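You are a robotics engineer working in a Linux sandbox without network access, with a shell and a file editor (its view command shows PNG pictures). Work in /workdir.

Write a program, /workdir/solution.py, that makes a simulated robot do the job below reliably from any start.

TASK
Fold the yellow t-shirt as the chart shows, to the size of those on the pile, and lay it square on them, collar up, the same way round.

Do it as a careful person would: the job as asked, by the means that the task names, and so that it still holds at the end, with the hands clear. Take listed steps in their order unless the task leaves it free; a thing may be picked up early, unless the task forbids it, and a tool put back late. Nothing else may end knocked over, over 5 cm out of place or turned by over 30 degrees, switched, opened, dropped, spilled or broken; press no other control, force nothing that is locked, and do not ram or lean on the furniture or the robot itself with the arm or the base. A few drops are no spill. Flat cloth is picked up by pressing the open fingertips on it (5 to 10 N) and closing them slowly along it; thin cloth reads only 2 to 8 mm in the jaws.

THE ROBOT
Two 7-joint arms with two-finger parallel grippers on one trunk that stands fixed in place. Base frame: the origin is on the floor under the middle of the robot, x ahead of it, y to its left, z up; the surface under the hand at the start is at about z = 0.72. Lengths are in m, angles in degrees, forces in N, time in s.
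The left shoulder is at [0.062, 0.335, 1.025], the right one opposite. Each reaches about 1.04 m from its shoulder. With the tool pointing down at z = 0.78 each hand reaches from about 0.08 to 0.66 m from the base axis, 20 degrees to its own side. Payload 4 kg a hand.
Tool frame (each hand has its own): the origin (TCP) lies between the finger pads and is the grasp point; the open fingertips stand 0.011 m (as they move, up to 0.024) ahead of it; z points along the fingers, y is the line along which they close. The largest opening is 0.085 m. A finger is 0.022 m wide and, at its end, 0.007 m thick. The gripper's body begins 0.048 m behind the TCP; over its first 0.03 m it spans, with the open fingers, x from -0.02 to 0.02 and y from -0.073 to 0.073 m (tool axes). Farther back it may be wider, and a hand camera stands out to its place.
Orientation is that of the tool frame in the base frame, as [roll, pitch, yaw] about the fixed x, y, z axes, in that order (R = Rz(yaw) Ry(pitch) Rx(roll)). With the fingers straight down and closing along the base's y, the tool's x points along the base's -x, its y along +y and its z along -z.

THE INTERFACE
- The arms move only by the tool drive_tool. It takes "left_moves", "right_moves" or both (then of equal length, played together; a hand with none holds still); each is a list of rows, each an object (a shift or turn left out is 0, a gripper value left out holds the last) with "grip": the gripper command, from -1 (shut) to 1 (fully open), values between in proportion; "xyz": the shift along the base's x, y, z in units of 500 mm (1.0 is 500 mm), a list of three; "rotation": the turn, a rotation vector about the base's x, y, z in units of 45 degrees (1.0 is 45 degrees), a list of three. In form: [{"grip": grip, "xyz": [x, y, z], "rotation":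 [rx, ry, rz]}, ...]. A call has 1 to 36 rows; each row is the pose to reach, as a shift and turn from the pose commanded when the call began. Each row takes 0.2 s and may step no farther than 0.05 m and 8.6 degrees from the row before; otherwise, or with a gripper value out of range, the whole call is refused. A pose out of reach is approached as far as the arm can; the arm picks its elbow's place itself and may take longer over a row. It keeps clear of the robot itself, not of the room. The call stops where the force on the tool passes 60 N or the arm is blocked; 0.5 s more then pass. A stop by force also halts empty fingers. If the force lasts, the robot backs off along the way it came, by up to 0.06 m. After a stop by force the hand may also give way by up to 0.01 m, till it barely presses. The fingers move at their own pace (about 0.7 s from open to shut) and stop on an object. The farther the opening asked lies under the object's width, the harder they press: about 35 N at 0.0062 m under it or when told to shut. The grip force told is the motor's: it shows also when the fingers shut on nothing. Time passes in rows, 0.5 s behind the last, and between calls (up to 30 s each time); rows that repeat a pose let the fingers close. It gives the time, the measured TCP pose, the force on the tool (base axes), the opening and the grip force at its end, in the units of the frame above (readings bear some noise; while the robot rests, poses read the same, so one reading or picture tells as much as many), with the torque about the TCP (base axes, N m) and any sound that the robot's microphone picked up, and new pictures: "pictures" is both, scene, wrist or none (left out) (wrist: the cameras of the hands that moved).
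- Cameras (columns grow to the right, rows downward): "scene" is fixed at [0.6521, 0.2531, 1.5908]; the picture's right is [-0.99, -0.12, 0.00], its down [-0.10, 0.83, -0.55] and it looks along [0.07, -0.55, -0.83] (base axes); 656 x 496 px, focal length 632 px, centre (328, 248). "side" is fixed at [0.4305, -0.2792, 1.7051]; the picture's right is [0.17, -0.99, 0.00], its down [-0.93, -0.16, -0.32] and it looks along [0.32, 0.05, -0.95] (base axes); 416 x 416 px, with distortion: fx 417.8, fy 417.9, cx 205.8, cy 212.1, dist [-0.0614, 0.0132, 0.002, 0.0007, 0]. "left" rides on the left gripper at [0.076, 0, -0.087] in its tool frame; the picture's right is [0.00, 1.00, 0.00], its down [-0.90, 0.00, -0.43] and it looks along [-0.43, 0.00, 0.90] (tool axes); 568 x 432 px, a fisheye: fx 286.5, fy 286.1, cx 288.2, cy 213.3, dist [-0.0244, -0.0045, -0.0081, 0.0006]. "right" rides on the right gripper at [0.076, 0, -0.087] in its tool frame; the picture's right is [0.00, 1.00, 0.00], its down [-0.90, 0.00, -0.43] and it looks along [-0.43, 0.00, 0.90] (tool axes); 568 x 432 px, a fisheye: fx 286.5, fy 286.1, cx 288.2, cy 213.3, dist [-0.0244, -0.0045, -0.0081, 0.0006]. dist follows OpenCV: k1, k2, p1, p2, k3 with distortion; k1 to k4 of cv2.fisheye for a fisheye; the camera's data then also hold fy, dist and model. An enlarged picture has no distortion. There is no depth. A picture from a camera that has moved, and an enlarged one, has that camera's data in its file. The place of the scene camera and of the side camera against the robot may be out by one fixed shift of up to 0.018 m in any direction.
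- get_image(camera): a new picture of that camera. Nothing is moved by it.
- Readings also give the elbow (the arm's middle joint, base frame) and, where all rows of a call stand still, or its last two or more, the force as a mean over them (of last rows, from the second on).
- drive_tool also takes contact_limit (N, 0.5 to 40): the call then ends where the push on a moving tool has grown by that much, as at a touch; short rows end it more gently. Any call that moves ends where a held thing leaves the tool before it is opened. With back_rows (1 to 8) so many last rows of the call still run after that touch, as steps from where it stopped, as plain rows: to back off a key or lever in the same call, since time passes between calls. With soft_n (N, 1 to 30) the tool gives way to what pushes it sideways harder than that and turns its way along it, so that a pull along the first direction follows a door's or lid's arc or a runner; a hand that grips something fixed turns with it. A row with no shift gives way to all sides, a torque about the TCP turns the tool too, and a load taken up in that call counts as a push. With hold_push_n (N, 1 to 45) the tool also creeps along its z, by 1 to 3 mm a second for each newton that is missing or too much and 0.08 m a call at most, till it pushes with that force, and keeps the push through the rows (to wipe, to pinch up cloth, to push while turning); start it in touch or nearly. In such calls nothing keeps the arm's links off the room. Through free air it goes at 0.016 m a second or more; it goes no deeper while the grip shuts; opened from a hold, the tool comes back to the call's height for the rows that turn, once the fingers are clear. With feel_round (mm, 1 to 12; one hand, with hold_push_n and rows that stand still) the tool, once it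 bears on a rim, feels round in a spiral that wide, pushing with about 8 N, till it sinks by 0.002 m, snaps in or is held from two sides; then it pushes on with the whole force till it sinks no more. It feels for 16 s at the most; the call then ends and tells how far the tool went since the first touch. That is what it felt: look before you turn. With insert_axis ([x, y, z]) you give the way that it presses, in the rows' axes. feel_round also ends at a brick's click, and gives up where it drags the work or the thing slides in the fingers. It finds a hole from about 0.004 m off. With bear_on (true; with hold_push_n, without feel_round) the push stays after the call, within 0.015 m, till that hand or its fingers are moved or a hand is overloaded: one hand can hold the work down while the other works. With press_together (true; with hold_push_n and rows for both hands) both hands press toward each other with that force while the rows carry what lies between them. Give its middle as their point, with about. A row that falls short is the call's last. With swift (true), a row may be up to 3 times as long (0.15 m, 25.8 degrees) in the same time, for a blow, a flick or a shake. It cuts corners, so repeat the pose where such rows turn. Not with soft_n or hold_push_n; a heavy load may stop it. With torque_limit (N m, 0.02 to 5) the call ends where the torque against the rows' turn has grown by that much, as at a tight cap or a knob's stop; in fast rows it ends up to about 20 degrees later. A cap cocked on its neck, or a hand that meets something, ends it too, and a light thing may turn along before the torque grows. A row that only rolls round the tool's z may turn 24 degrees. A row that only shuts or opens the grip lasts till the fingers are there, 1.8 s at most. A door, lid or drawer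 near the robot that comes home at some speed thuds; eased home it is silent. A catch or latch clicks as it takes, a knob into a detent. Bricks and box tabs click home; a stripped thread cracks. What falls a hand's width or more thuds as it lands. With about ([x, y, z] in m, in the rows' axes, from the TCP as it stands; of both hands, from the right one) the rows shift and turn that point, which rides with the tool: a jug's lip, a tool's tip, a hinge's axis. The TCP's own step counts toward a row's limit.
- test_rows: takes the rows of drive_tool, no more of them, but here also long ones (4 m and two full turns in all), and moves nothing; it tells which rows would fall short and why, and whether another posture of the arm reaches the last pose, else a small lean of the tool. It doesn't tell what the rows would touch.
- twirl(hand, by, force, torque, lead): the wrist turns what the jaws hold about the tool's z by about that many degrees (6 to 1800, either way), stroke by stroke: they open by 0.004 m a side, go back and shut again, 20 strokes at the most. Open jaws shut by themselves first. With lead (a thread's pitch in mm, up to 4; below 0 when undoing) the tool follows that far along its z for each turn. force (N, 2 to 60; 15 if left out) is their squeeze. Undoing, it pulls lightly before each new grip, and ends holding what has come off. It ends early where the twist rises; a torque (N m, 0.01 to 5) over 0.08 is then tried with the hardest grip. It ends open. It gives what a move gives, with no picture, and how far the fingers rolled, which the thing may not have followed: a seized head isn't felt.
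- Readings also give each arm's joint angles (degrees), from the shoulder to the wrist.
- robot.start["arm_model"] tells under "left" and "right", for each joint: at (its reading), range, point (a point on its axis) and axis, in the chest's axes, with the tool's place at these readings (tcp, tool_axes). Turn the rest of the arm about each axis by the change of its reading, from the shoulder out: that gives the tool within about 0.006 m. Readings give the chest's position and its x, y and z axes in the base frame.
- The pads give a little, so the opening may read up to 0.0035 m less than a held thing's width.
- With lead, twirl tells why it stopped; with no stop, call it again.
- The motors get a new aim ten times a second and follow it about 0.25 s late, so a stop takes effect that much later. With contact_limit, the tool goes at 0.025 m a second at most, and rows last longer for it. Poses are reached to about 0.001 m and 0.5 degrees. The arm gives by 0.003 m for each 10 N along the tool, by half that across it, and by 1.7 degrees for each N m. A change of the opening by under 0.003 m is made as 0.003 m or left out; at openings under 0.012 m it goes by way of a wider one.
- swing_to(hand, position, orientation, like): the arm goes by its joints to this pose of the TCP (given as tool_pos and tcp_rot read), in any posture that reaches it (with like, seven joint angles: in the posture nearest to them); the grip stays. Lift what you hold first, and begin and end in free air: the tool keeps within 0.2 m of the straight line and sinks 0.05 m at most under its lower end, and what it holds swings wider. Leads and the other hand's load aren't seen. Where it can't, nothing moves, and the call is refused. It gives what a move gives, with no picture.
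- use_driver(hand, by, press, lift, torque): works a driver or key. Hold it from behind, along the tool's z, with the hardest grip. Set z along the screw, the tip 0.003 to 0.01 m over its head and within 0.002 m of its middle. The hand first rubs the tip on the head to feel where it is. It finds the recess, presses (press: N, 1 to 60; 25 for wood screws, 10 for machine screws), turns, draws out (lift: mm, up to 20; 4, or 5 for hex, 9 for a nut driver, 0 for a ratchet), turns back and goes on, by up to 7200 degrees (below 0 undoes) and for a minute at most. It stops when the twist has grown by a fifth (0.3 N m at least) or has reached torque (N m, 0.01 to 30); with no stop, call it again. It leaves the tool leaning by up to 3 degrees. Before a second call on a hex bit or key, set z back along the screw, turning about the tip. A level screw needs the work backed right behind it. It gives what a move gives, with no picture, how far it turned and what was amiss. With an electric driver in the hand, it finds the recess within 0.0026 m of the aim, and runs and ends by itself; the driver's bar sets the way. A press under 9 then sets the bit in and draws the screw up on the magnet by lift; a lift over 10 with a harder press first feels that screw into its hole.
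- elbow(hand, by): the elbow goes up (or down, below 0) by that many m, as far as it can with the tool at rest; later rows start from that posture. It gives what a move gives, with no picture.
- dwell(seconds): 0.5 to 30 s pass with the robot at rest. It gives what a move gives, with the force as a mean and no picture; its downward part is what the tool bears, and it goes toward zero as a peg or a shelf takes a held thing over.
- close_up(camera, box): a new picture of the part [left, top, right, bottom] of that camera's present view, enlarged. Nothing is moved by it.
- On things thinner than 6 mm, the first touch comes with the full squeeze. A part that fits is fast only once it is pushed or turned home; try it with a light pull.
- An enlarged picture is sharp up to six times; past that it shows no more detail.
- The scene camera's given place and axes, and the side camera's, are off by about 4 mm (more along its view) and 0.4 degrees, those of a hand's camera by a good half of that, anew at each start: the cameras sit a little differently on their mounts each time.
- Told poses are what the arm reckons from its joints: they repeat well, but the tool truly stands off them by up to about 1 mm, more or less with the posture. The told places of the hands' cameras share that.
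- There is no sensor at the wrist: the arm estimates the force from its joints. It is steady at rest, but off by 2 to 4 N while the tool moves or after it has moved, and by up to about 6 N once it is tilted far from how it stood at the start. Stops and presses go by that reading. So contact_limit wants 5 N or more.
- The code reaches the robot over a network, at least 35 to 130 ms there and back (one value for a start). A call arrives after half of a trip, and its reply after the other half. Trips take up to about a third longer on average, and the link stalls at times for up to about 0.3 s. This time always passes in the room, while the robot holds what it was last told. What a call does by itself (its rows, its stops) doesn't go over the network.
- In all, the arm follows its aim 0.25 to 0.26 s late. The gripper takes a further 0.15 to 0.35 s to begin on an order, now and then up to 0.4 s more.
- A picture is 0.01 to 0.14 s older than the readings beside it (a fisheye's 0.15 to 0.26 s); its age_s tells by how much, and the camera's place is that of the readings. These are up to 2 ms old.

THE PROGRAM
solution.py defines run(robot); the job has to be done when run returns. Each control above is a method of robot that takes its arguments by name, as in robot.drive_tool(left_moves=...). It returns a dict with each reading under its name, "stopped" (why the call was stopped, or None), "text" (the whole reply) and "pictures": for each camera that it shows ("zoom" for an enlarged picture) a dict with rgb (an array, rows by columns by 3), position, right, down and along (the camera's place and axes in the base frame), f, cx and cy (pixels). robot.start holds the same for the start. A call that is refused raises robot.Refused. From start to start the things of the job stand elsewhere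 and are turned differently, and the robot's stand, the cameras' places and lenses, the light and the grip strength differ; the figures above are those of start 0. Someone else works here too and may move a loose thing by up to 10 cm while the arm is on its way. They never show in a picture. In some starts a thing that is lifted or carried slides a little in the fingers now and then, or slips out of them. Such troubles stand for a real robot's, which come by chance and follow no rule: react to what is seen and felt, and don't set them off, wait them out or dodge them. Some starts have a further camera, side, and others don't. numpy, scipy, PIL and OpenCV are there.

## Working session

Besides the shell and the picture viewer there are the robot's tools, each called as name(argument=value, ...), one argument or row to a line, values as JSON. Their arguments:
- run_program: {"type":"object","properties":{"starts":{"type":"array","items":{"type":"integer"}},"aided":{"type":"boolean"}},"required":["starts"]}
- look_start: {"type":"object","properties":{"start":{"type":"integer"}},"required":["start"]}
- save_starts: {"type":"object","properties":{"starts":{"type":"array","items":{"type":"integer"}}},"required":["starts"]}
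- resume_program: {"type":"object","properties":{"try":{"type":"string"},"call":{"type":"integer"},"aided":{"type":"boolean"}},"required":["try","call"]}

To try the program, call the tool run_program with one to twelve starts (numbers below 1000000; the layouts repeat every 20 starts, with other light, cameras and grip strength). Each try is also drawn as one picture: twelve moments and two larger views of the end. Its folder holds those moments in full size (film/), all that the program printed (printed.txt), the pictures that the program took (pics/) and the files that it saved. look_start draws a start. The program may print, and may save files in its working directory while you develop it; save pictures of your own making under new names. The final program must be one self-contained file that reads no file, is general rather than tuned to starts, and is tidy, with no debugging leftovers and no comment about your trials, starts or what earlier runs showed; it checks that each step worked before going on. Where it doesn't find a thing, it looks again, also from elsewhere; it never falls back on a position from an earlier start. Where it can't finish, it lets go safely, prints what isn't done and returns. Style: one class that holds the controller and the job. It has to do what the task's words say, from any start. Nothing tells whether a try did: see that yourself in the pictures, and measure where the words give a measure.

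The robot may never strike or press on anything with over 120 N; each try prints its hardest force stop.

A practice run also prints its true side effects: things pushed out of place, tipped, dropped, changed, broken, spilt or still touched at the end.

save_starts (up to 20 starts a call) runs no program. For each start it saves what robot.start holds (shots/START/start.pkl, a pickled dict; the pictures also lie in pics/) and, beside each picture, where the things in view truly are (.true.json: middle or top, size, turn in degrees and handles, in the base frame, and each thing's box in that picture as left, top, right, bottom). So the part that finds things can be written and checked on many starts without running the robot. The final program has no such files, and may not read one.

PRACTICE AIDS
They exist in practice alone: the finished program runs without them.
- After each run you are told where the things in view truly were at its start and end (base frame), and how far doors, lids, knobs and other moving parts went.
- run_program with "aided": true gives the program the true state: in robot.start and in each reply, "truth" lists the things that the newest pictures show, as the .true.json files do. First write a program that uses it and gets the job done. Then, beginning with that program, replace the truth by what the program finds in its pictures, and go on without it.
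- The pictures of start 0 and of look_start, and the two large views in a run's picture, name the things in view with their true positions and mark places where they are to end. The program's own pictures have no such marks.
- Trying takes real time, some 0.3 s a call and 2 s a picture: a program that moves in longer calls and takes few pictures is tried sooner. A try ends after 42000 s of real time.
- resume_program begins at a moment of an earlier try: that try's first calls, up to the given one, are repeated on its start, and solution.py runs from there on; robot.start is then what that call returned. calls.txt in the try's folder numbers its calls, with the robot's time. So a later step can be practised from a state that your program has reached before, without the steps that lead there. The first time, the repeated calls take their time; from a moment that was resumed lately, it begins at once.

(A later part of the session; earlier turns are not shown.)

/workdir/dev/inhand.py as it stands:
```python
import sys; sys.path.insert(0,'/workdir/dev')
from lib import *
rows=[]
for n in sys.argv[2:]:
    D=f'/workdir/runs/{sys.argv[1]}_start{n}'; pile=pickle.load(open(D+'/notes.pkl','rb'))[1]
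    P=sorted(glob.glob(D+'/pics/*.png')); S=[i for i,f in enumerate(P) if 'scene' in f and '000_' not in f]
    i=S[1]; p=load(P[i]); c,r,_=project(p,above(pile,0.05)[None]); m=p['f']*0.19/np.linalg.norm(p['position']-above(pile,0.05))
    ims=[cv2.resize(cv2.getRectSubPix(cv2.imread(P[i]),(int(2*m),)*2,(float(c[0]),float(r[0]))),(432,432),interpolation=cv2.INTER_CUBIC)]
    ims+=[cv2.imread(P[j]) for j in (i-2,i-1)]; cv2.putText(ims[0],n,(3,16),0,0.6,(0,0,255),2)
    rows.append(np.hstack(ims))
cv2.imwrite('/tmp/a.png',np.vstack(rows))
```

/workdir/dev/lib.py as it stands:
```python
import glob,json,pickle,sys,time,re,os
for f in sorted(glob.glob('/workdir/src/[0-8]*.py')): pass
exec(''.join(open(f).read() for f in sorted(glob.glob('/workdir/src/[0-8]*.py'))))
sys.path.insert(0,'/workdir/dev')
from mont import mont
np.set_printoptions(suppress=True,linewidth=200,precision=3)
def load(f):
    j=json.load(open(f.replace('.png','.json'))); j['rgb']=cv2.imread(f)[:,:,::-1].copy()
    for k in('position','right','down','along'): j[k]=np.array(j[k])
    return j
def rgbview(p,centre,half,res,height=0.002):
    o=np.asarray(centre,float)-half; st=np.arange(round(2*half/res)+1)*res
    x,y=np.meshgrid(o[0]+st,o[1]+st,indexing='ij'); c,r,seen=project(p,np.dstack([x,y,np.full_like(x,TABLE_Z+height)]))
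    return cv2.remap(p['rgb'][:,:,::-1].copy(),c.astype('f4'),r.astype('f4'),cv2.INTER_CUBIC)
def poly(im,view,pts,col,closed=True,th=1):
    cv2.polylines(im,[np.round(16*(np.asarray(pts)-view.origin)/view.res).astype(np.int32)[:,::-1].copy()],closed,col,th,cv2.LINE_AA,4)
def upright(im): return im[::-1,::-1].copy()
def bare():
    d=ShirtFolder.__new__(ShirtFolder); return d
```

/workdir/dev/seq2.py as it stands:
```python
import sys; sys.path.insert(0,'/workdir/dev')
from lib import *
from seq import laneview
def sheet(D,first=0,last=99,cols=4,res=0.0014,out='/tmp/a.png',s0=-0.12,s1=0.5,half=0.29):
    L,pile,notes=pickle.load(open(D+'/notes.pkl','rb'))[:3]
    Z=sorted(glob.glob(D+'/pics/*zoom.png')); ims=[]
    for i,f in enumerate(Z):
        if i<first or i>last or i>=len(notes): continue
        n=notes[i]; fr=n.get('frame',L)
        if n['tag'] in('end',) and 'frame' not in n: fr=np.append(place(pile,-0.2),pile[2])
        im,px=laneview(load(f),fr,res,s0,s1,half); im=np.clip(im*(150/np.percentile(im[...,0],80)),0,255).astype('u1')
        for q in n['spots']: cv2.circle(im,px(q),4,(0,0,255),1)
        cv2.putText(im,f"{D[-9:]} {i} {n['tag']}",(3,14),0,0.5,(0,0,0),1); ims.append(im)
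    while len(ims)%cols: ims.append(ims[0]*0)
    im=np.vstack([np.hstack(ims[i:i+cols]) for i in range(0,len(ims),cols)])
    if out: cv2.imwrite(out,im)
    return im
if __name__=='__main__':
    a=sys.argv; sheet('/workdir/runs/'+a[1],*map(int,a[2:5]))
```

```bash
cd /workdir; cat dev/devlog.py dev/e11.py dev/mk.sh dev/dry.py dev/ed.py
```

```text
# ---------------- dev ----------------
import builtins,time,os,re,pickle,inspect,traceback
LOG=open('log.txt','w'); T0=time.time(); CAP=[80*60]; NOTES=[]
class TimeUp(Exception): pass
def log(*a): builtins.print(*a,file=LOG,flush=True)
def start_no(): return int(re.search(r'start(\d+)',os.getcwd()).group(1))
def r3(a): return '('+','.join(('%.3f'%x).replace('0.','.',1) if abs(x)<1 else '%.3f'%x for x in np.ravel(a))+')'
def r0(a): return '('+','.join('%.0f'%x for x in np.ravel(a))+')'
def wrapm(name):
    def deco(f):
        old=getattr(ShirtFolder,name); static=isinstance(inspect.getattr_static(ShirtFolder,name),staticmethod)
        setattr(ShirtFolder,name,staticmethod(lambda *a,**k:f(old,*a,**k)) if static else (lambda *a,**k:f(old,*a,**k))); return f
    return deco
def hem_of(o): return np.median([end_of(o,t,-1) for t in np.linspace(-0.11,0.11,7)])
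def caller(skip=()):
    f=inspect.currentframe().f_back
    while f.f_code.co_name in('<lambda>','<genexpr>','<dictcomp>','move','go','drive','go_pairs','_','carry_over',*skip): f=f.f_back
    return f.f_code.co_name
def dump(d): pickle.dump((d.lane,d.pile,NOTES),open('notes.pkl','wb'))
@wrapm('drive')
def _(old,self,rows,**o):
    if time.time()-T0>CAP[0]: raise TimeUp()
    t0=time.time(); ok=old(self,rows,**o); r=self.reply; who=caller()
    if who not in('look_from','approach','survey') or not ok: self.did=who if who in('lay_across','let_go') else getattr(self,'did','')
    log(' %s %dr %.0fs t=%.0f'%(who,len(next(iter(rows.values()))),time.time()-t0,r['clock']),*['%s%s F%s w%.1f J%s'%(h[0].upper(),r3(self.measured(h,rows[h][-1].width).tip),r0(r[h+'_ft_force']),r[h+'_grip_width']*1000,r0(r[h+'_joint angles'])) for h in rows])
    if not ok and not(o and 'changed by as much' in (r['stopped'] or '')): log('  !!',[r3(p[-1].tip) for p in rows.values()],r['stopped'],'|',' '.join(l for l in r['text'].split('\n') if not l.startswith(('left_','right_','chest','clock','truth')))[:300])
    return ok
@wrapm('swing')
def _(old,self,hand,pose):
    t0=time.time(); ok=old(self,hand,pose); r=self.reply
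    log(' swing %.0fs t=%.0f'%(time.time()-t0,r['clock']),hand,ok,r0(r[hand+'_joint angles']),'' if ok else r['text'][-300:]); return ok
def picture(self,hand):
    o=self.robot.get_image(camera=hand); self.truth=o.get('truth',[]); self.cam=hand; return {**o['pictures'][hand],'fingers_shut':self.aim[hand].width<0.01}
ShirtFolder.picture=picture
def note(d,tag,box=(149,0,429,280),frame=None):
    T=[t for t in getattr(d,'truth',[]) if 'lies_open' in t]; F=d.lane if frame is None else frame
    if T:
        T=T[0]; log('TRUTH',tag,'open',T['lies_open'],'top',T['top_z'],'own',[r3(local(d.lane,p[:2])) for p in T['own_corners']],'neck',r3(local(d.lane,T['neck'][:2])) if 'neck' in T else None)
        if frame is not None: log('STACK',tag,'centre',r3(local(d.pile,T['centre'][:2])),'corners',[r3(local(d.pile,p[:2])) for p in T['corners']],'neck',r3(local(d.pile,T['neck'][:2])),{k:v for k,v in T.items() if k not in('name','centre','corners','own_corners','neck','box')},[(r3(local(d.pile,t['centre'][:2])),round(wrap(t['yaw']+90-d.pile[2]))) for t in d.truth if t['name'].startswith('folded')])
    else: log('TRUTH',tag,'open 0 top 0 own',['(0,0)']*4,'neck (0,0)')
    d.robot.close_up(camera=d.cam,box=list(box)); NOTES.append(dict(tag=tag,spots=[],frame=F if frame is None else np.append(place(frame,-0.2),frame[2]))); dump(d)
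@wrapm('survey')
def _(old,d):
    old(d); log('PILE',r3(d.pile),'EDGE',r3(d.edge),'LANE',r3(d.lane),r3(d.margins),'SHIRT',r3(d.shirt_at)); d.did='heap'
@wrapm('see_shirt')
def _(old,d,*a,**k):
    s=old(d,*a,**k); who=caller(); note(d,d.did if who in('spread','work') else {'fold_side':'side','fold':'hem','see_packet':'yaw'}.get(who,who)); return s
@wrapm('collar_end')
def _(old,d,frame,top):
    c=old(d,frame,top); log('COLLAR',r3(local(frame,c)-(top,0))); return c
@wrapm('choose_hold')
def _(old,d,shirt,last,lay,misses):
    st,g=old(d,shirt,last,lay,misses); d.did='slide' if st is None else 'H' if st is BY_HEAP else 'F' if st is BY_HEM else 'T' if st is BY_TOP else 'N'; log('HOLD',d.did,'lay',lay,'misses',misses,'match %.2f area %.3f'%(match_shirt(shirt)[1],shirt.area)); return st,g
@wrapm('hold_up')
def _(old,d,st):
    a=np.linalg.norm(d.aim['left'].tip-d.aim['right'].tip)/2; h=old(d,st); log('HALF %.3f -> %.3f'%(a,h)); return h
@wrapm('lies_ready')
def _(old,d,shirt,lee):
    f=old(d,shirt,lee); fr,e=fit_shirt(shirt,d.lane[2])
    if e<0.015: log('FIT',f is not None,r3(local(d.lane,fr[:2])),'%.0f'%(fr[2]-d.lane[2]),'err %.4f hem %.3f'%(e,hem_of(local(fr,shirt.points))))
    return f
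@wrapm('pinch')
def _(old,self,grips,*a,**k):
    if NOTES: NOTES[-1]['spots']+=[g[1].tip[:2] for g in grips.values()]; dump(self)
    log('GRIPS',*['%s f%.0f s%s'%(h[0],g[0].facing,r0(g[0].slant)) for h,g in grips.items()]); return old(self,grips,*a,**k)
@wrapm('loose_ends')
def _(old,P,side):
    e=old(P,side); log('EDGES',side,[r0([1000*outermost(P,s,k) for s in np.arange(0.02,0.43,0.04)]) for k in(1,-1)],r3(e),'hem %.3f'%hem_of(P)); return e
@wrapm('check_strip')
def _(old,b,shirt):
    log('STRIP',r3(b.frame),r3(b[1:3]),'over',r0(1000*overhang(b)))
    try: old(b,shirt)
    except Setback:
        if STRICT[0] or b.width>0.23: raise
@wrapm('check_packet')
def _(old,p):
    log('PACKET',r3(p.frame),r3(p[1:3]),'over',r0(1000*overhang(p)))
    try: old(p)
    except Setback:
        if STRICT[0] or p.length>0.26 or p.width>0.23: raise
@wrapm('plan_transfer')
def _(old,d,p,bite):
    o=old(d,p,bite); log('TRANSFER',*['%s %s h%.3f f%.0f s%s'%(h[0],r3(local(d.pile,q.tip[:2])),height_of(q)-PILE_HEIGHT,q.facing-d.pile[2],r0(local((0,0,d.pile[2]),q.slant))) for h,q in o[2][-1].items()]); return o
STRICT=[False]
@wrapm('see_stack')
def _(old,d):
    o=old(d); h=o[1][o[0].mask]
    log('OVER',r0(1000*overhang(Box(d.pile,*PILE_SIZE,local(d.pile,o[0].points)))),o[0].ink is not None,'H',r0(1000*np.percentile(h,[10,50,90,99,100]))); note(d,'end',(174,40,404,270),d.pile); return o
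@wrapm('find_pile_again')
def _(old,d):
    old(d); log('PILE2',r3(d.pile))
_init=Setback.__init__
def _i(self,*a):
    _init(self,*a)
    if not isinstance(self,OutOfReach): log('SETBACK',*a)
Setback.__init__=_i
@wrapm('let_go')
def _(old,d):
    import sys; e=sys.exc_info()[1]
    if isinstance(e,OutOfReach): log('SETBACK reach',e,[f.name for f in traceback.extract_tb(e.__traceback__) if f.name[0] not in '<_'])
    old(d)
_run=run
def run(robot):
    try: setup(robot); _run(robot); log('END %.0f min'%((time.time()-T0)/60))
    except TimeUp: log('TIMEUP')
    except Exception: log(traceback.format_exc()); print('EXC')

def carry_over(d,paths,releases):
    d.go(paths); d.check_holds(paths)
    if caller()!='fold_side':
        for c in (*paths,'scene'): d.robot.get_image(camera=c)
    d.go(releases)
ShirtFolder.carry_over=carry_over
@wrapm('lies_square')
def _(old,d,*a):
    log('SQUARE',old(d,*a)); d.robot.get_image(camera='scene'); return False
def setup(robot):
    global HANG
    HANG=0.160 if start_no()%2 else 0.150
#!/bin/bash
cd /workdir; cat src/[0-8]*.py dev/devlog.py "$@" > solution.py
import sys,glob; sys.path.insert(0,'/workdir/dev')
from stub import *
import dataset as ds
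def recorded(run):
    I=[i for i in pickle.load(open('/tmp/items.pkl','rb')) if run+'/' in i['file']]; out={}
    for it in I:
        sh=ds.sight(it)[2]; out[it['tag']]=(ds.local(it['lane'],sh.points),None if sh.ink is None else ds.local(it['lane'],sh.ink))
    return out
REC=recorded(os.environ.get('REC','015_start51'))
def survey_pics(n):
    D=[d for r in('016','015','014','013','011','010','009','008') for k in (n%20,n%20+20,n%20+40) for d in glob.glob(f'/workdir/runs/{r}_start{k}')][0]
    P=sorted(f for f in glob.glob(D+'/pics/*.png') if '000_' not in f and 'zoom' not in f and 'scene' not in f)
    return P[:2] if '008_' in D else P[:4]
def synth(n,g):
    SF=g['ShirtFolder']; place=g['place']; k=[0]; P=[loadpic(f) for f in survey_pics(n)]; mt=SF.map_table; heap=[]
    so=g['sight_of']
    def map_table(self,pics):
        g['sight_of']=lambda v,c:(heap.append(so(v,c)),heap[-1])[1]; ok=mt(self,P); g['sight_of']=so; return ok
    SF.map_table=map_table
    def mk(pts,ink,middle):
        o=np.asarray(middle)-0.45; m=np.zeros((451,451),bool); ij=np.round((pts-o)/0.002).astype(int).clip(0,450); m[ij[:,0],ij[:,1]]=1; m=g['morph'](m,cv2.MORPH_CLOSE,3)
        return so(g['View'](o,0.002,m|True,~m,m,m&False),m)._replace(ink=ink)
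    def box(l,w): return np.stack(np.meshgrid(np.arange(-l/2,l/2,0.001),np.arange(-w/2,w/2,0.001)),-1).reshape(-1,2)
    def shirt_in(self,p,middle,thick):
        k[0]+=1; L=self.lane
        def rec(tag,f=lambda P:P):
            P,ink=REC[tag]; return mk(place(L,*f(P).T),None if ink is None else place(L,*ink),middle)
        if getattr(self,'did','')=='slide' and k[0]==2: k[0]=1; self.did=''; P=heap[-1].points; return mk(P-P.mean(0)+place(L,0.15,0.025),None,middle)
        if k[0]==1: return mk(heap[-1].points,None,middle)
        if k[0]<=4: return rec('HTF'[k[0]-2])
        fr=g['fit_shirt'](rec('F'),L[2])[0]; Q=g['local'](fr,rec('F').points)
        who=sys._getframe(1).f_code.co_name; who=g['caller'](('shirt_in','see_shirt'))
        if who=='fold_side':
            cuts.append(last[0]); keep=np.ones(len(Q),bool)
            for side,ends in cuts: keep&=~((side*Q[:,1]>0.092)&((len(ends)==2)|((Q[:,0]>0.14)==(ends[0][0]>0.2))))
            return mk(place(fr,*Q[keep].T),None,middle)
        if who=='collar_end': return mk(place(fr,*(Q[np.abs(Q[:,1])<0.092]-(0.17,0)).T),None,middle)
        if who=='fold': return mk(place(fr,*(box(0.217,0.184)+(0.155,0)).T),None,middle)
        return mk(place(self.turning_place(),*box(0.217,0.184).T),None,middle)
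    cuts=[]; last=[None]; ps=SF.plan_side
    def plan_side(self,frame,side,lie,ends,bite): o=ps(self,frame,side,lie,ends,bite); last[0]=(side,ends); return o
    SF.plan_side=plan_side
    SF.shirt_in=shirt_in
    SF.find_pile_again=lambda self:self.see_pile(); SF.see_stack=lambda self:(self.see_pile(),())[1]; SF.lies_square=lambda *a:True
    g['MOST_FOLDINGS']=1
if __name__=='__main__':
  for n in map(int,sys.argv[1:]):
    os.makedirs(f'/tmp/x_start{n}',exist_ok=True); os.chdir(f'/tmp/x_start{n}'); g={}
    exec(compile(open('/workdir/solution.py').read(),'solution.py','exec'),g); synth(n,g); r=Stub(n,survey_pics(n)[:1]); g['run'](r)
    print(n,'t %.0f emin %.2f gap %.3f at %.0f'%(r.o['clock'],r.emin,r.gap,r.gap_at),r.notes[:2],len(r.notes),[l.strip()[:150] for l in open('log.txt') if 'SETB' in l or 'Error' in l][:3],[l.split('LANE')[1][:52] for l in open('log.txt') if 'LANE' in l][:1],flush=True)
def sub(f,a,b,n=1):
    f='/workdir/'+f; s=open(f).read(); assert s.count(a)>=1,(f,a); open(f,'w').write(s.replace(a,b) if n==0 else s.replace(a,b,n))
def between(f,a,b,new):
    f='/workdir/'+f; s=open(f).read(); i=s.index(a); j=s.index(b,i) if b else len(s); open(f,'w').write(s[:i]+new+s[j:])
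H,V,M,U,S,F,J,D='src/00_head.py','src/10_vision.py','src/20_motion.py','src/30_survey.py','src/40_spread.py','src/50_fold.py','src/60_job.py','dev/devlog.py'
```

```bash
cd /workdir; cat dev/ends.py | head -40; python3 dev/ends.py 016 63 22 24 25 32 34 21; cp /tmp/a.png /tmp/b.png; python3 dev/inhand.py 016 22 32 34 24
```

```text
import sys; sys.path.insert(0,'/workdir/dev')
from seq2 import *
from stereo import heights
def end_sheet(run,starts,W=370):
    cols=[]
    for n in starts:
        D=f'/workdir/runs/{run}_start{n}'; L,pile,notes=pickle.load(open(D+'/notes.pkl','rb'))[:3]
        P=sorted(glob.glob(D+'/pics/*.png')); Z=[i for i,f in enumerate(P) if 'zoom' in f]; tags=[x['tag'] for x in notes]
        for e in [i for i,t in enumerate(tags) if t=='end']:
            fr=notes[e]['frame']; pile=np.append(place(fr,0.2),fr[2]); i=Z[e]
            pics=[load(f) for f in P[i-3:i]]; H,C,xy=heights(pics,pile,half=0.17,res=0.002,hs=np.arange(-0.004,0.13,0.002))
            st=np.arange(-0.17,0.17,0.34/W); s,t=np.meshgrid(st,st,indexing='ij'); z=load(P[i]); c,r,_=project(z,np.dstack([place(pile,s,t),np.full_like(s,TABLE_Z+0.06)]))
            im=cv2.remap(z['rgb'][...,::-1].copy(),c.astype('f4'),r.astype('f4'),cv2.INTER_CUBIC); im=np.clip(im*(170/np.percentile(im[...,2],90)),0,255).astype('u1')
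            col=cv2.applyColorMap(np.clip((H-0.03)/0.08*255,0,255).astype('u1'),cv2.COLORMAP_JET); col[C<0.3]=0; col=cv2.resize(col,im.shape[:2],interpolation=cv2.INTER_NEAREST)
            for a in(im,col): cv2.rectangle(a,*[(int((0.17+k*0.0945)/0.34*W),int((0.17+k*0.1145)/0.34*W)) for k in(-1,1)],(255,255,255),1)
            before=cv2.resize(cv2.imread(P[Z[e-1]]),im.shape[:2]); cv2.putText(before,str(n),(3,16),0,0.6,(0,0,255),2)
            sc=[f for f in P[i:i+2] if 'scene' in f]; extra=[]
            if sc:
                p=load(sc[0]); c,r,_=project(p,above(pile,0.05)[None]); m=p['f']*0.19/np.linalg.norm(p['position']-above(pile,0.05))
                extra=[cv2.resize(cv2.getRectSubPix(cv2.imread(sc[0]),(int(2*m),)*2,(float(c[0]),float(r[0]))),im.shape[:2],interpolation=cv2.INTER_CUBIC)]
            cols.append(np.vstack([before,upright(im),upright(col),*(extra or [im*0])]))
    cv2.imwrite('/tmp/a.png',np.hstack(cols))
if __name__=='__main__': end_sheet(sys.argv[1],sys.argv[2:],370 if len(sys.argv)<8 else 250)Traceback (most recent call last):
  File "/workdir/dev/inhand.py", line 7, in <module>
    i=S[1]; p=load(P[i]); c,r,_=project(p,above(pile,0.05)[None]); m=p['f']*0.19/np.linalg.norm(p['position']-above(pile,0.05))
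      ~^^^
IndexError: list index out of range
```

View /tmp/b.png

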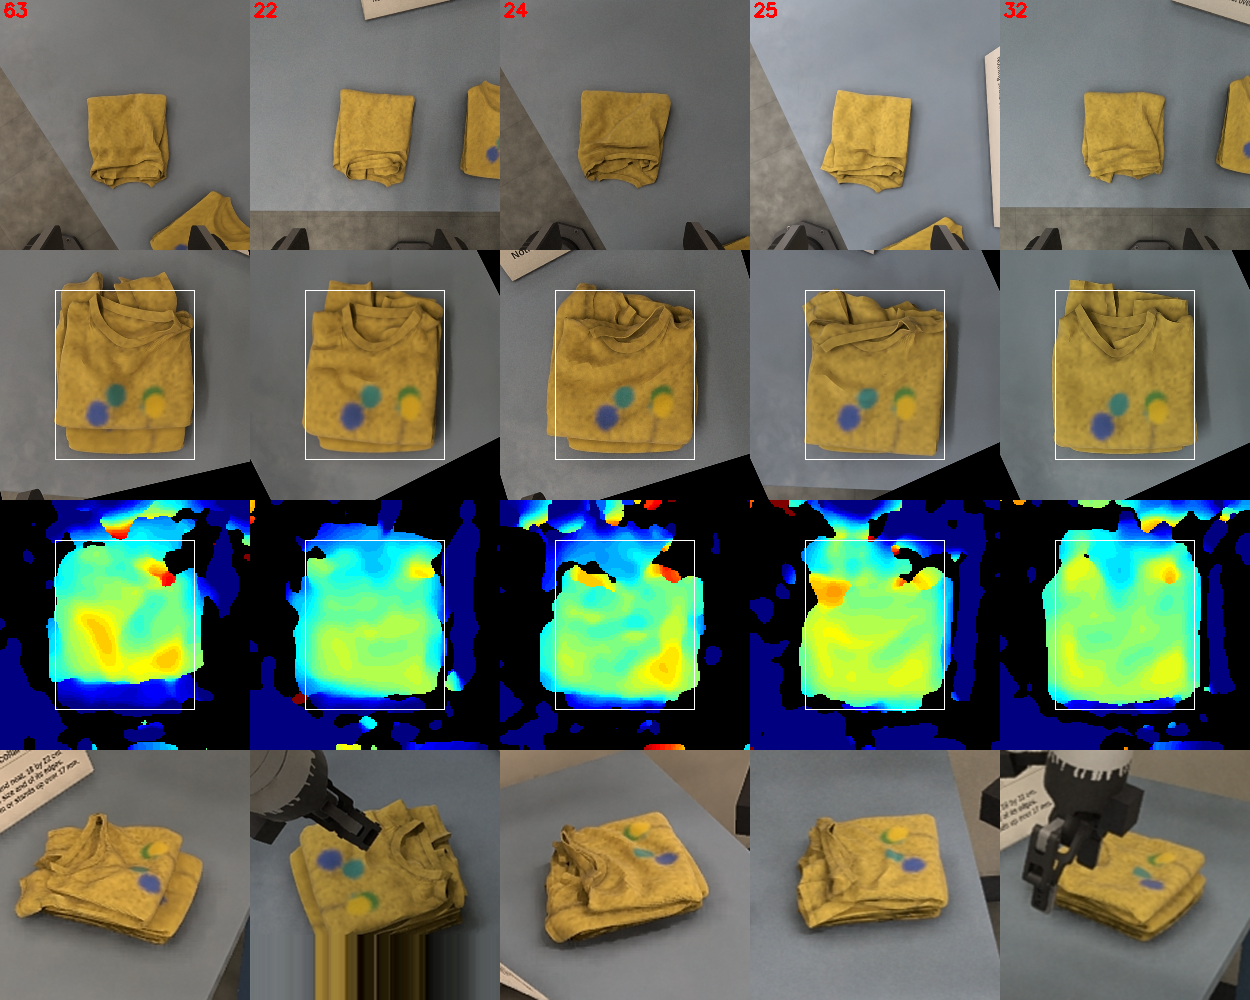

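View /tmp/a.png

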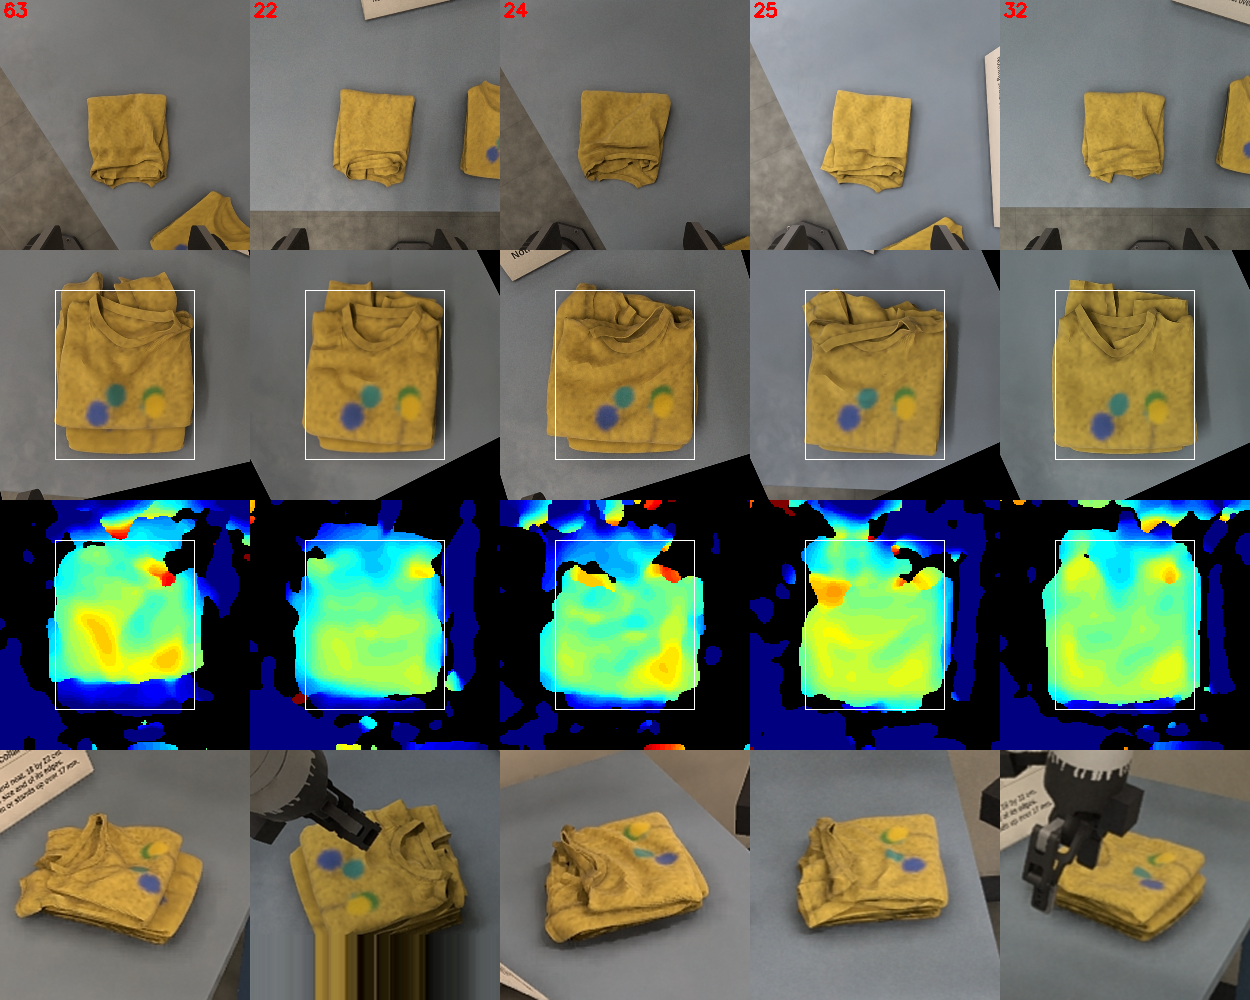

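```bash
cd /workdir; grep -l STACK runs/01[345]_*/log.txt; grep -h "^STACK" runs/01[3456]_*/log.txt | cut -c1-330; sed -n 1,40p dev/ends2.py
```

```text
runs/014_start26/log.txt
runs/014_start28/log.txt
runs/014_start29/log.txt
runs/014_start31/log.txt
runs/014_start35/log.txt
runs/015_start33/log.txt
runs/015_start40/log.txt
runs/015_start46/log.txt
runs/015_start49/log.txt
runs/015_start51/log.txt
runs/015_start56/log.txt
STACK end centre (.012,-.012) corners ['(.096,.113)', '(-.076,.076)', '(-.101,-.084)', '(.094,-.120)'] neck (.114,-.028) {'top_z': 0.797, 'lies_open': 0.3} [('(.002,.000)', -1), ('(.013,-.006)', -3)]
STACK end centre (.006,-.016) corners ['(-.077,.073)', '(-.100,-.078)', '(.093,-.118)', '(.107,.073)'] neck (.116,-.013) {'top_z': 0.803, 'lies_open': 0.27} [('(-.000,.000)', 0), ('(.009,-.006)', -2)]
STACK end centre (-.001,.004) corners ['(.097,.091)', '(-.079,.085)', '(-.089,-.082)', '(.070,-.119)'] neck (.108,.042) {'top_z': 0.818, 'lies_open': 0.27} [('(.001,.003)', 0), ('(.013,-.002)', -3)]
STACK end centre (-.005,-.003) corners ['(.101,.098)', '(-.097,.085)', '(-.096,-.095)', '(.096,-.102)'] neck (.097,.020) {'top_z': 0.798, 'lies_open': 0.3} [('(.000,-.000)', 0), ('(.012,-.005)', -3)]
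STACK end centre (-.004,-.004) corners ['(-.089,.082)', '(-.099,-.072)', '(.082,-.097)', '(.110,.072)'] neck (.098,-.001) {'top_z': 0.806, 'lies_open': 0.25} [('(-.000,.003)', 1), ('(.009,-.005)', -2)]
STACK end centre (-.051,.075) corners ['(-.080,.234)', '(-.192,.171)', '(.088,-.096)', '(.113,.081)'] neck (-.128,.204) {'top_z': 0.8, 'lies_open': 0.4} [('(.001,.002)', 2), ('(.012,-.009)', -3)]
STACK end centre (-.031,-.014) corners ['(-.159,.027)', '(-.138,-.077)', '(.102,-.079)', '(.099,.097)'] neck (-.009,-.091) {'top_z': 0.806, 'lies_open': 0.32} [('(-.007,.001)', -1), ('(.003,-.008)', -3)]
STACK end centre (-.040,-.014) corners ['(.096,.090)', '(-.172,.069)', '(-.075,-.110)', '(.103,-.077)'] neck (-.033,-.093) {'top_z': 0.81, 'lies_open': 0.33} [('(.000,.003)', -1), ('(.012,-.003)', -3)]
STACK end centre (-.043,-.015) corners ['(.095,.092)', '(-.173,.071)', '(-.077,-.110)', '(.103,-.077)'] neck (-.040,-.091) {'top_z': 0.811, 'lies_open': 0.34} [('(.000,.003)', -1), ('(.012,-.003)', -3)]
STACK end centre (-.029,-.028) corners ['(.089,.099)', '(-.142,.023)', '(-.111,-.105)', '(.126,-.067)'] neck (-.019,-.108) {'top_z': 0.813, 'lies_open': 0.32} [('(.003,-.001)', -1), ('(.015,-.007)', -4)]
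STACK end centre (-.059,.007) corners ['(.099,.097)', '(-.113,.091)', '(-.183,-.063)', '(.102,-.081)'] neck (-.151,-.028) {'top_z': 0.834, 'lies_open': 0.35} [('(.001,.003)', 0), ('(.013,-.003)', -3)]
STACK end centre (-.065,.011) corners ['(.103,.096)', '(-.128,.089)', '(-.188,-.068)', '(.099,-.070)'] neck (-.154,-.030) {'top_z': 0.817, 'lies_open': 0.35} [('(.001,.003)', 0), ('(.013,-.003)', -3)]
STACK end centre (-.067,.057) corners ['(-.111,.229)', '(-.216,.128)', '(.075,-.095)', '(.107,.073)'] neck (-.153,.192) {'top_z': 0.816, 'lies_open': 0.41} [('(.003,-.001)', 0), ('(.013,-.009)', -3)]
STACK end centre (-.072,.061) corners ['(-.111,.229)', '(-.216,.128)', '(.065,-.092)', '(.098,.081)'] neck (-.153,.192) {'top_z': 0.814, 'lies_open': 0.41} [('(.003,-.001)', 0), ('(.013,-.009)', -3)]
STACK end centre (.002,-.004) corners ['(-.078,.095)', '(-.096,-.077)', '(.103,-.087)', '(.134,.061)'] neck (.089,-.015) {'top_z': 0.808, 'lies_open': 0.26} [('(.001,-.002)', 0), ('(.012,-.014)', -3)]
STACK end centre (-.003,-.001) corners ['(-.083,.105)', '(-.095,-.090)', '(.086,-.092)', '(.130,.068)'] neck (.051,-.016) {'top_z': 0.826, 'lies_open': 0.28} [('(-.000,-.002)', -1), ('(.010,-.014)', -3)]
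STACK end centre (-.002,-.007) corners ['(-.089,.092)', '(-.105,-.088)', '(.090,-.098)', '(.104,.101)'] neck (.047,.002) {'top_z': 0.821, 'lies_open': 0.27} [('(.005,-.003)', 0), ('(.017,-.009)', -2)]
STACK end centre (-.001,.003) corners ['(-.091,.095)', '(-.086,-.098)', '(.106,-.086)', '(.131,.074)'] neck (.081,.011) {'top_z': 0.802, 'lies_open': 0.28} [('(.004,.001)', 1), ('(.015,-.014)', -2)]
STACK end centre (.016,.007) corners ['(.137,.094)', '(-.066,.095)', '(-.065,-.089)', '(.142,-.053)'] neck (.085,-.009) {'top_z': 0.819, 'lies_open': 0.26} [('(.000,.002)', 0), ('(.013,-.003)', -3)]
import sys; sys.path.insert(0,'/workdir/dev')
from seq2 import *
ims=[]
for D in sorted(glob.glob('/workdir/runs/01[345]_start*')):
    try: notes=pickle.load(open(D+'/notes.pkl','rb'))[2]
    except Exception: continue
    tags=[x['tag'] for x in notes]; Z=sorted(glob.glob(D+'/pics/*zoom.png'))
    if 'end' not in tags: continue
    e=tags.index('end'); a,b=[cv2.imread(Z[k]) for k in(e-1,e)]; h=a.shape[0]
    a=cv2.resize(a[h//4:h*17//20,h//5:h*4//5],(260,260)); b=cv2.resize(b,(260,260)); cv2.putText(a,D[-11:],(3,16),0,0.5,(0,0,255),2); ims.append(np.vstack([a,b]))
while len(ims)%7: ims.append(ims[0]*0)
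cv2.imwrite('/tmp/a.png',np.vstack([np.hstack(ims[i:i+7]) for i in range(0,len(ims),7)]))
```

```bash
cd /workdir; python3 dev/ends2.py; ls runs/016_start22; ls runs/016_start22/pics | tail -20; cat runs/016_start22/log.txt | tail -32 | cut -c1-260
```

```text
calls.txt
film
film.png
log.txt
notes.pkl
pics
printed.txt
solution.py
103_right.json
103_right.png
106_right.json
106_right.png
107_zoom.json
107_zoom.png
108_scene.json
108_scene.png
118_left.json
118_left.png
119_right.json
119_right.png
121_left.json
121_left.png
122_right.json
122_right.png
125_left.json
125_left.png
126_zoom.json
126_zoom.png
PACKET (.714,.264,171.500) (.211,.180) over (5,3,7,3)
 look_from 4r 8s t=163 R(.642,-.076,1.059) F(-0,-0,3) w84.8 J(13,28,-18,73,11,55,-8) L(.597,.387,1.040) F(0,0,-0) w85.1 J(-13,25,-11,75,6,71,-4)
PILE2 (.722,-.041,-2.917)
TRANSFER l (.043,.072) h0.016 f90 s(10,-18) r (.043,-.073) h0.016 f90 s(2,27)
GRIPS r f82 s(9,25) l f82 s(3,-15)
 approach 13r 14s t=168 R(.617,.204,.758) F(-2,1,0) w84.8 J(26,68,-31,57,21,37,34) L(.638,.348,.756) F(1,-1,1) w85.1 J(-10,53,0,79,-20,49,-58)
 pinch 12r 119s t=171 R(.656,.202,.731) F(-4,2,7) w7.7 J(25,73,-32,48,21,41,39) L(.677,.343,.726) F(0,-2,7) w5.6 J(-9,59,1,70,-20,53,-60)
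 turn_over 23r 246s t=176 L(.599,.038,.953) F(-2,-1,2) w5.1 J(22,40,4,63,-17,72,-102) R(.591,-.108,.956) F(-1,2,1) w7.2 J(-18,46,-52,75,10,63,63)
 turn_over 11r 139s t=179 L(.768,.030,.783) F(-0,-3,3) w5.1 J(18,67,3,41,-21,60,-95) R(.761,-.115,.784) F(-2,3,-0) w7.2 J(-6,74,-44,39,16,66,75)
 turn_over 6r 81s t=181 L(.803,.028,.840) F(-1,0,0) w65.9 J(18,66,5,35,-20,61,-97) R(.796,-.117,.838) F(-1,2,0) w65.9 J(-5,71,-43,36,17,66,75)
 look_from 13r 56s t=184 R(.606,.007,1.000) F(0,1,0) w85.1 J(25,31,-15,79,17,47,-21) L(.582,.469,1.040) F(-1,-0,0) w84.0 J(-17,24,-3,75,2,70,-1)
 look_from 5r 9s t=187 R(.678,-.155,.999) F(-1,1,2) w85.1 J(2,32,-20,78,9,47,2) L(.599,.305,1.040) F(0,-1,-1) w84.0 J(-4,25,-11,75,6,71,-4)
 look_from 4r 8s t=189 R(.642,-.075,1.060) F(-0,2,1) w85.1 J(13,28,-18,72,12,56,-8) L(.597,.385,1.040) F(1,-0,0) w84.0 J(-11,25,-8,75,4,70,-3)
OVER (-8,-1,15,6) True H (56,68,74,80,82)
TRUTH end open 0.26 top 0.808 own ['(.303,-.335)', '(.275,-.363)', '(.191,-.390)', '(.160,-.337)'] neck (.265,-.350)
STACK end centre (.002,-.004) corners ['(-.078,.095)', '(-.096,-.077)', '(.103,-.087)', '(.134,.061)'] neck (.089,-.015) {'top_z': 0.808, 'lies_open': 0.26} [('(.001,-.002)', 0), ('(.012,-.014)', -3)]
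SQUARE True
 approach 9r 12s t=193 R(.805,-.098,.836) F(-1,1,2) w50.4 J(15,63,-11,40,14,60,-6) L(.600,.352,1.040) F(-1,-1,0) w84.0 J(-8,25,-9,75,5,70,-4)
 lay_across 3r 82s t=196 R(.806,-.098,.770) F(-0,-0,4) w50.4 J(14,67,-12,44,16,52,-8)
 lay_across 7r 198s t=200 R(.805,-.099,.770) F(0,1,3) w4.5 J(15,66,-11,44,16,52,-8)
 lay_across 36r 278s t=208 R(.705,.289,.969) F(-1,0,2) w3.5 J(40,57,-15,43,22,37,-11) L(.411,.740,1.040) F(0,-0,-2) w84.0 J(-43,24,10,76,-5,70,4)
 lay_across 12r 111s t=211 R(.705,.102,.809) F(-3,1,0) w50.4 J(28,63,-16,47,16,52,-5) L(.411,.740,1.040) F(1,-1,-0) w84.0 J(-43,24,10,76,-5,70,4)
 swing 26s t=213 left True (-33,4,-9,96,1,54,-1) 
 swing 18s t=217 right True (35,3,-13,96,1,56,-1) 
 survey 4r 7s t=219 L(.602,.578,1.097) F(-1,-0,-3) w84.0 J(-31,11,-7,101,4,23,-3) R(.464,.110,1.097) F(-4,0,2) w85.1 J(40,11,-8,101,4,23,-3)
PILE (.721,-.039,-2.718) EDGE (.524,.252,.071) LANE (.540,.285,.000) (.028,.056,.094,.011,.015) SHIRT (.691,.192)
 look_from 10r 11s t=223 L(.541,.192,1.051) F(1,-1,0) w84.0 J(2,13,-24,95,17,54,-32) R(.595,-.259,1.040) F(1,1,2) w85.1 J(11,25,6,75,-3,71,2)
TRUTH heap open 0.2 top 0.79 own ['(.224,-.102)', '(.195,-.147)', '(.114,-.161)', '(.137,-.074)'] neck (.175,-.149)
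HOLD H lay 0 misses 0 match 0.24 area 0.029
GRIPS r f86 s(2,26) l f-2 s(10,-0)
 approach 13r 26s t=227 R(.700,.103,.754) F(-2,1,2) w39.7 J(19,73,-21,38,-4,58,65) L(.632,.276,.752) F(-1,-0,1) w40.0 J(-4,48,-16,91,23,34,-23)
TIMEUP
```

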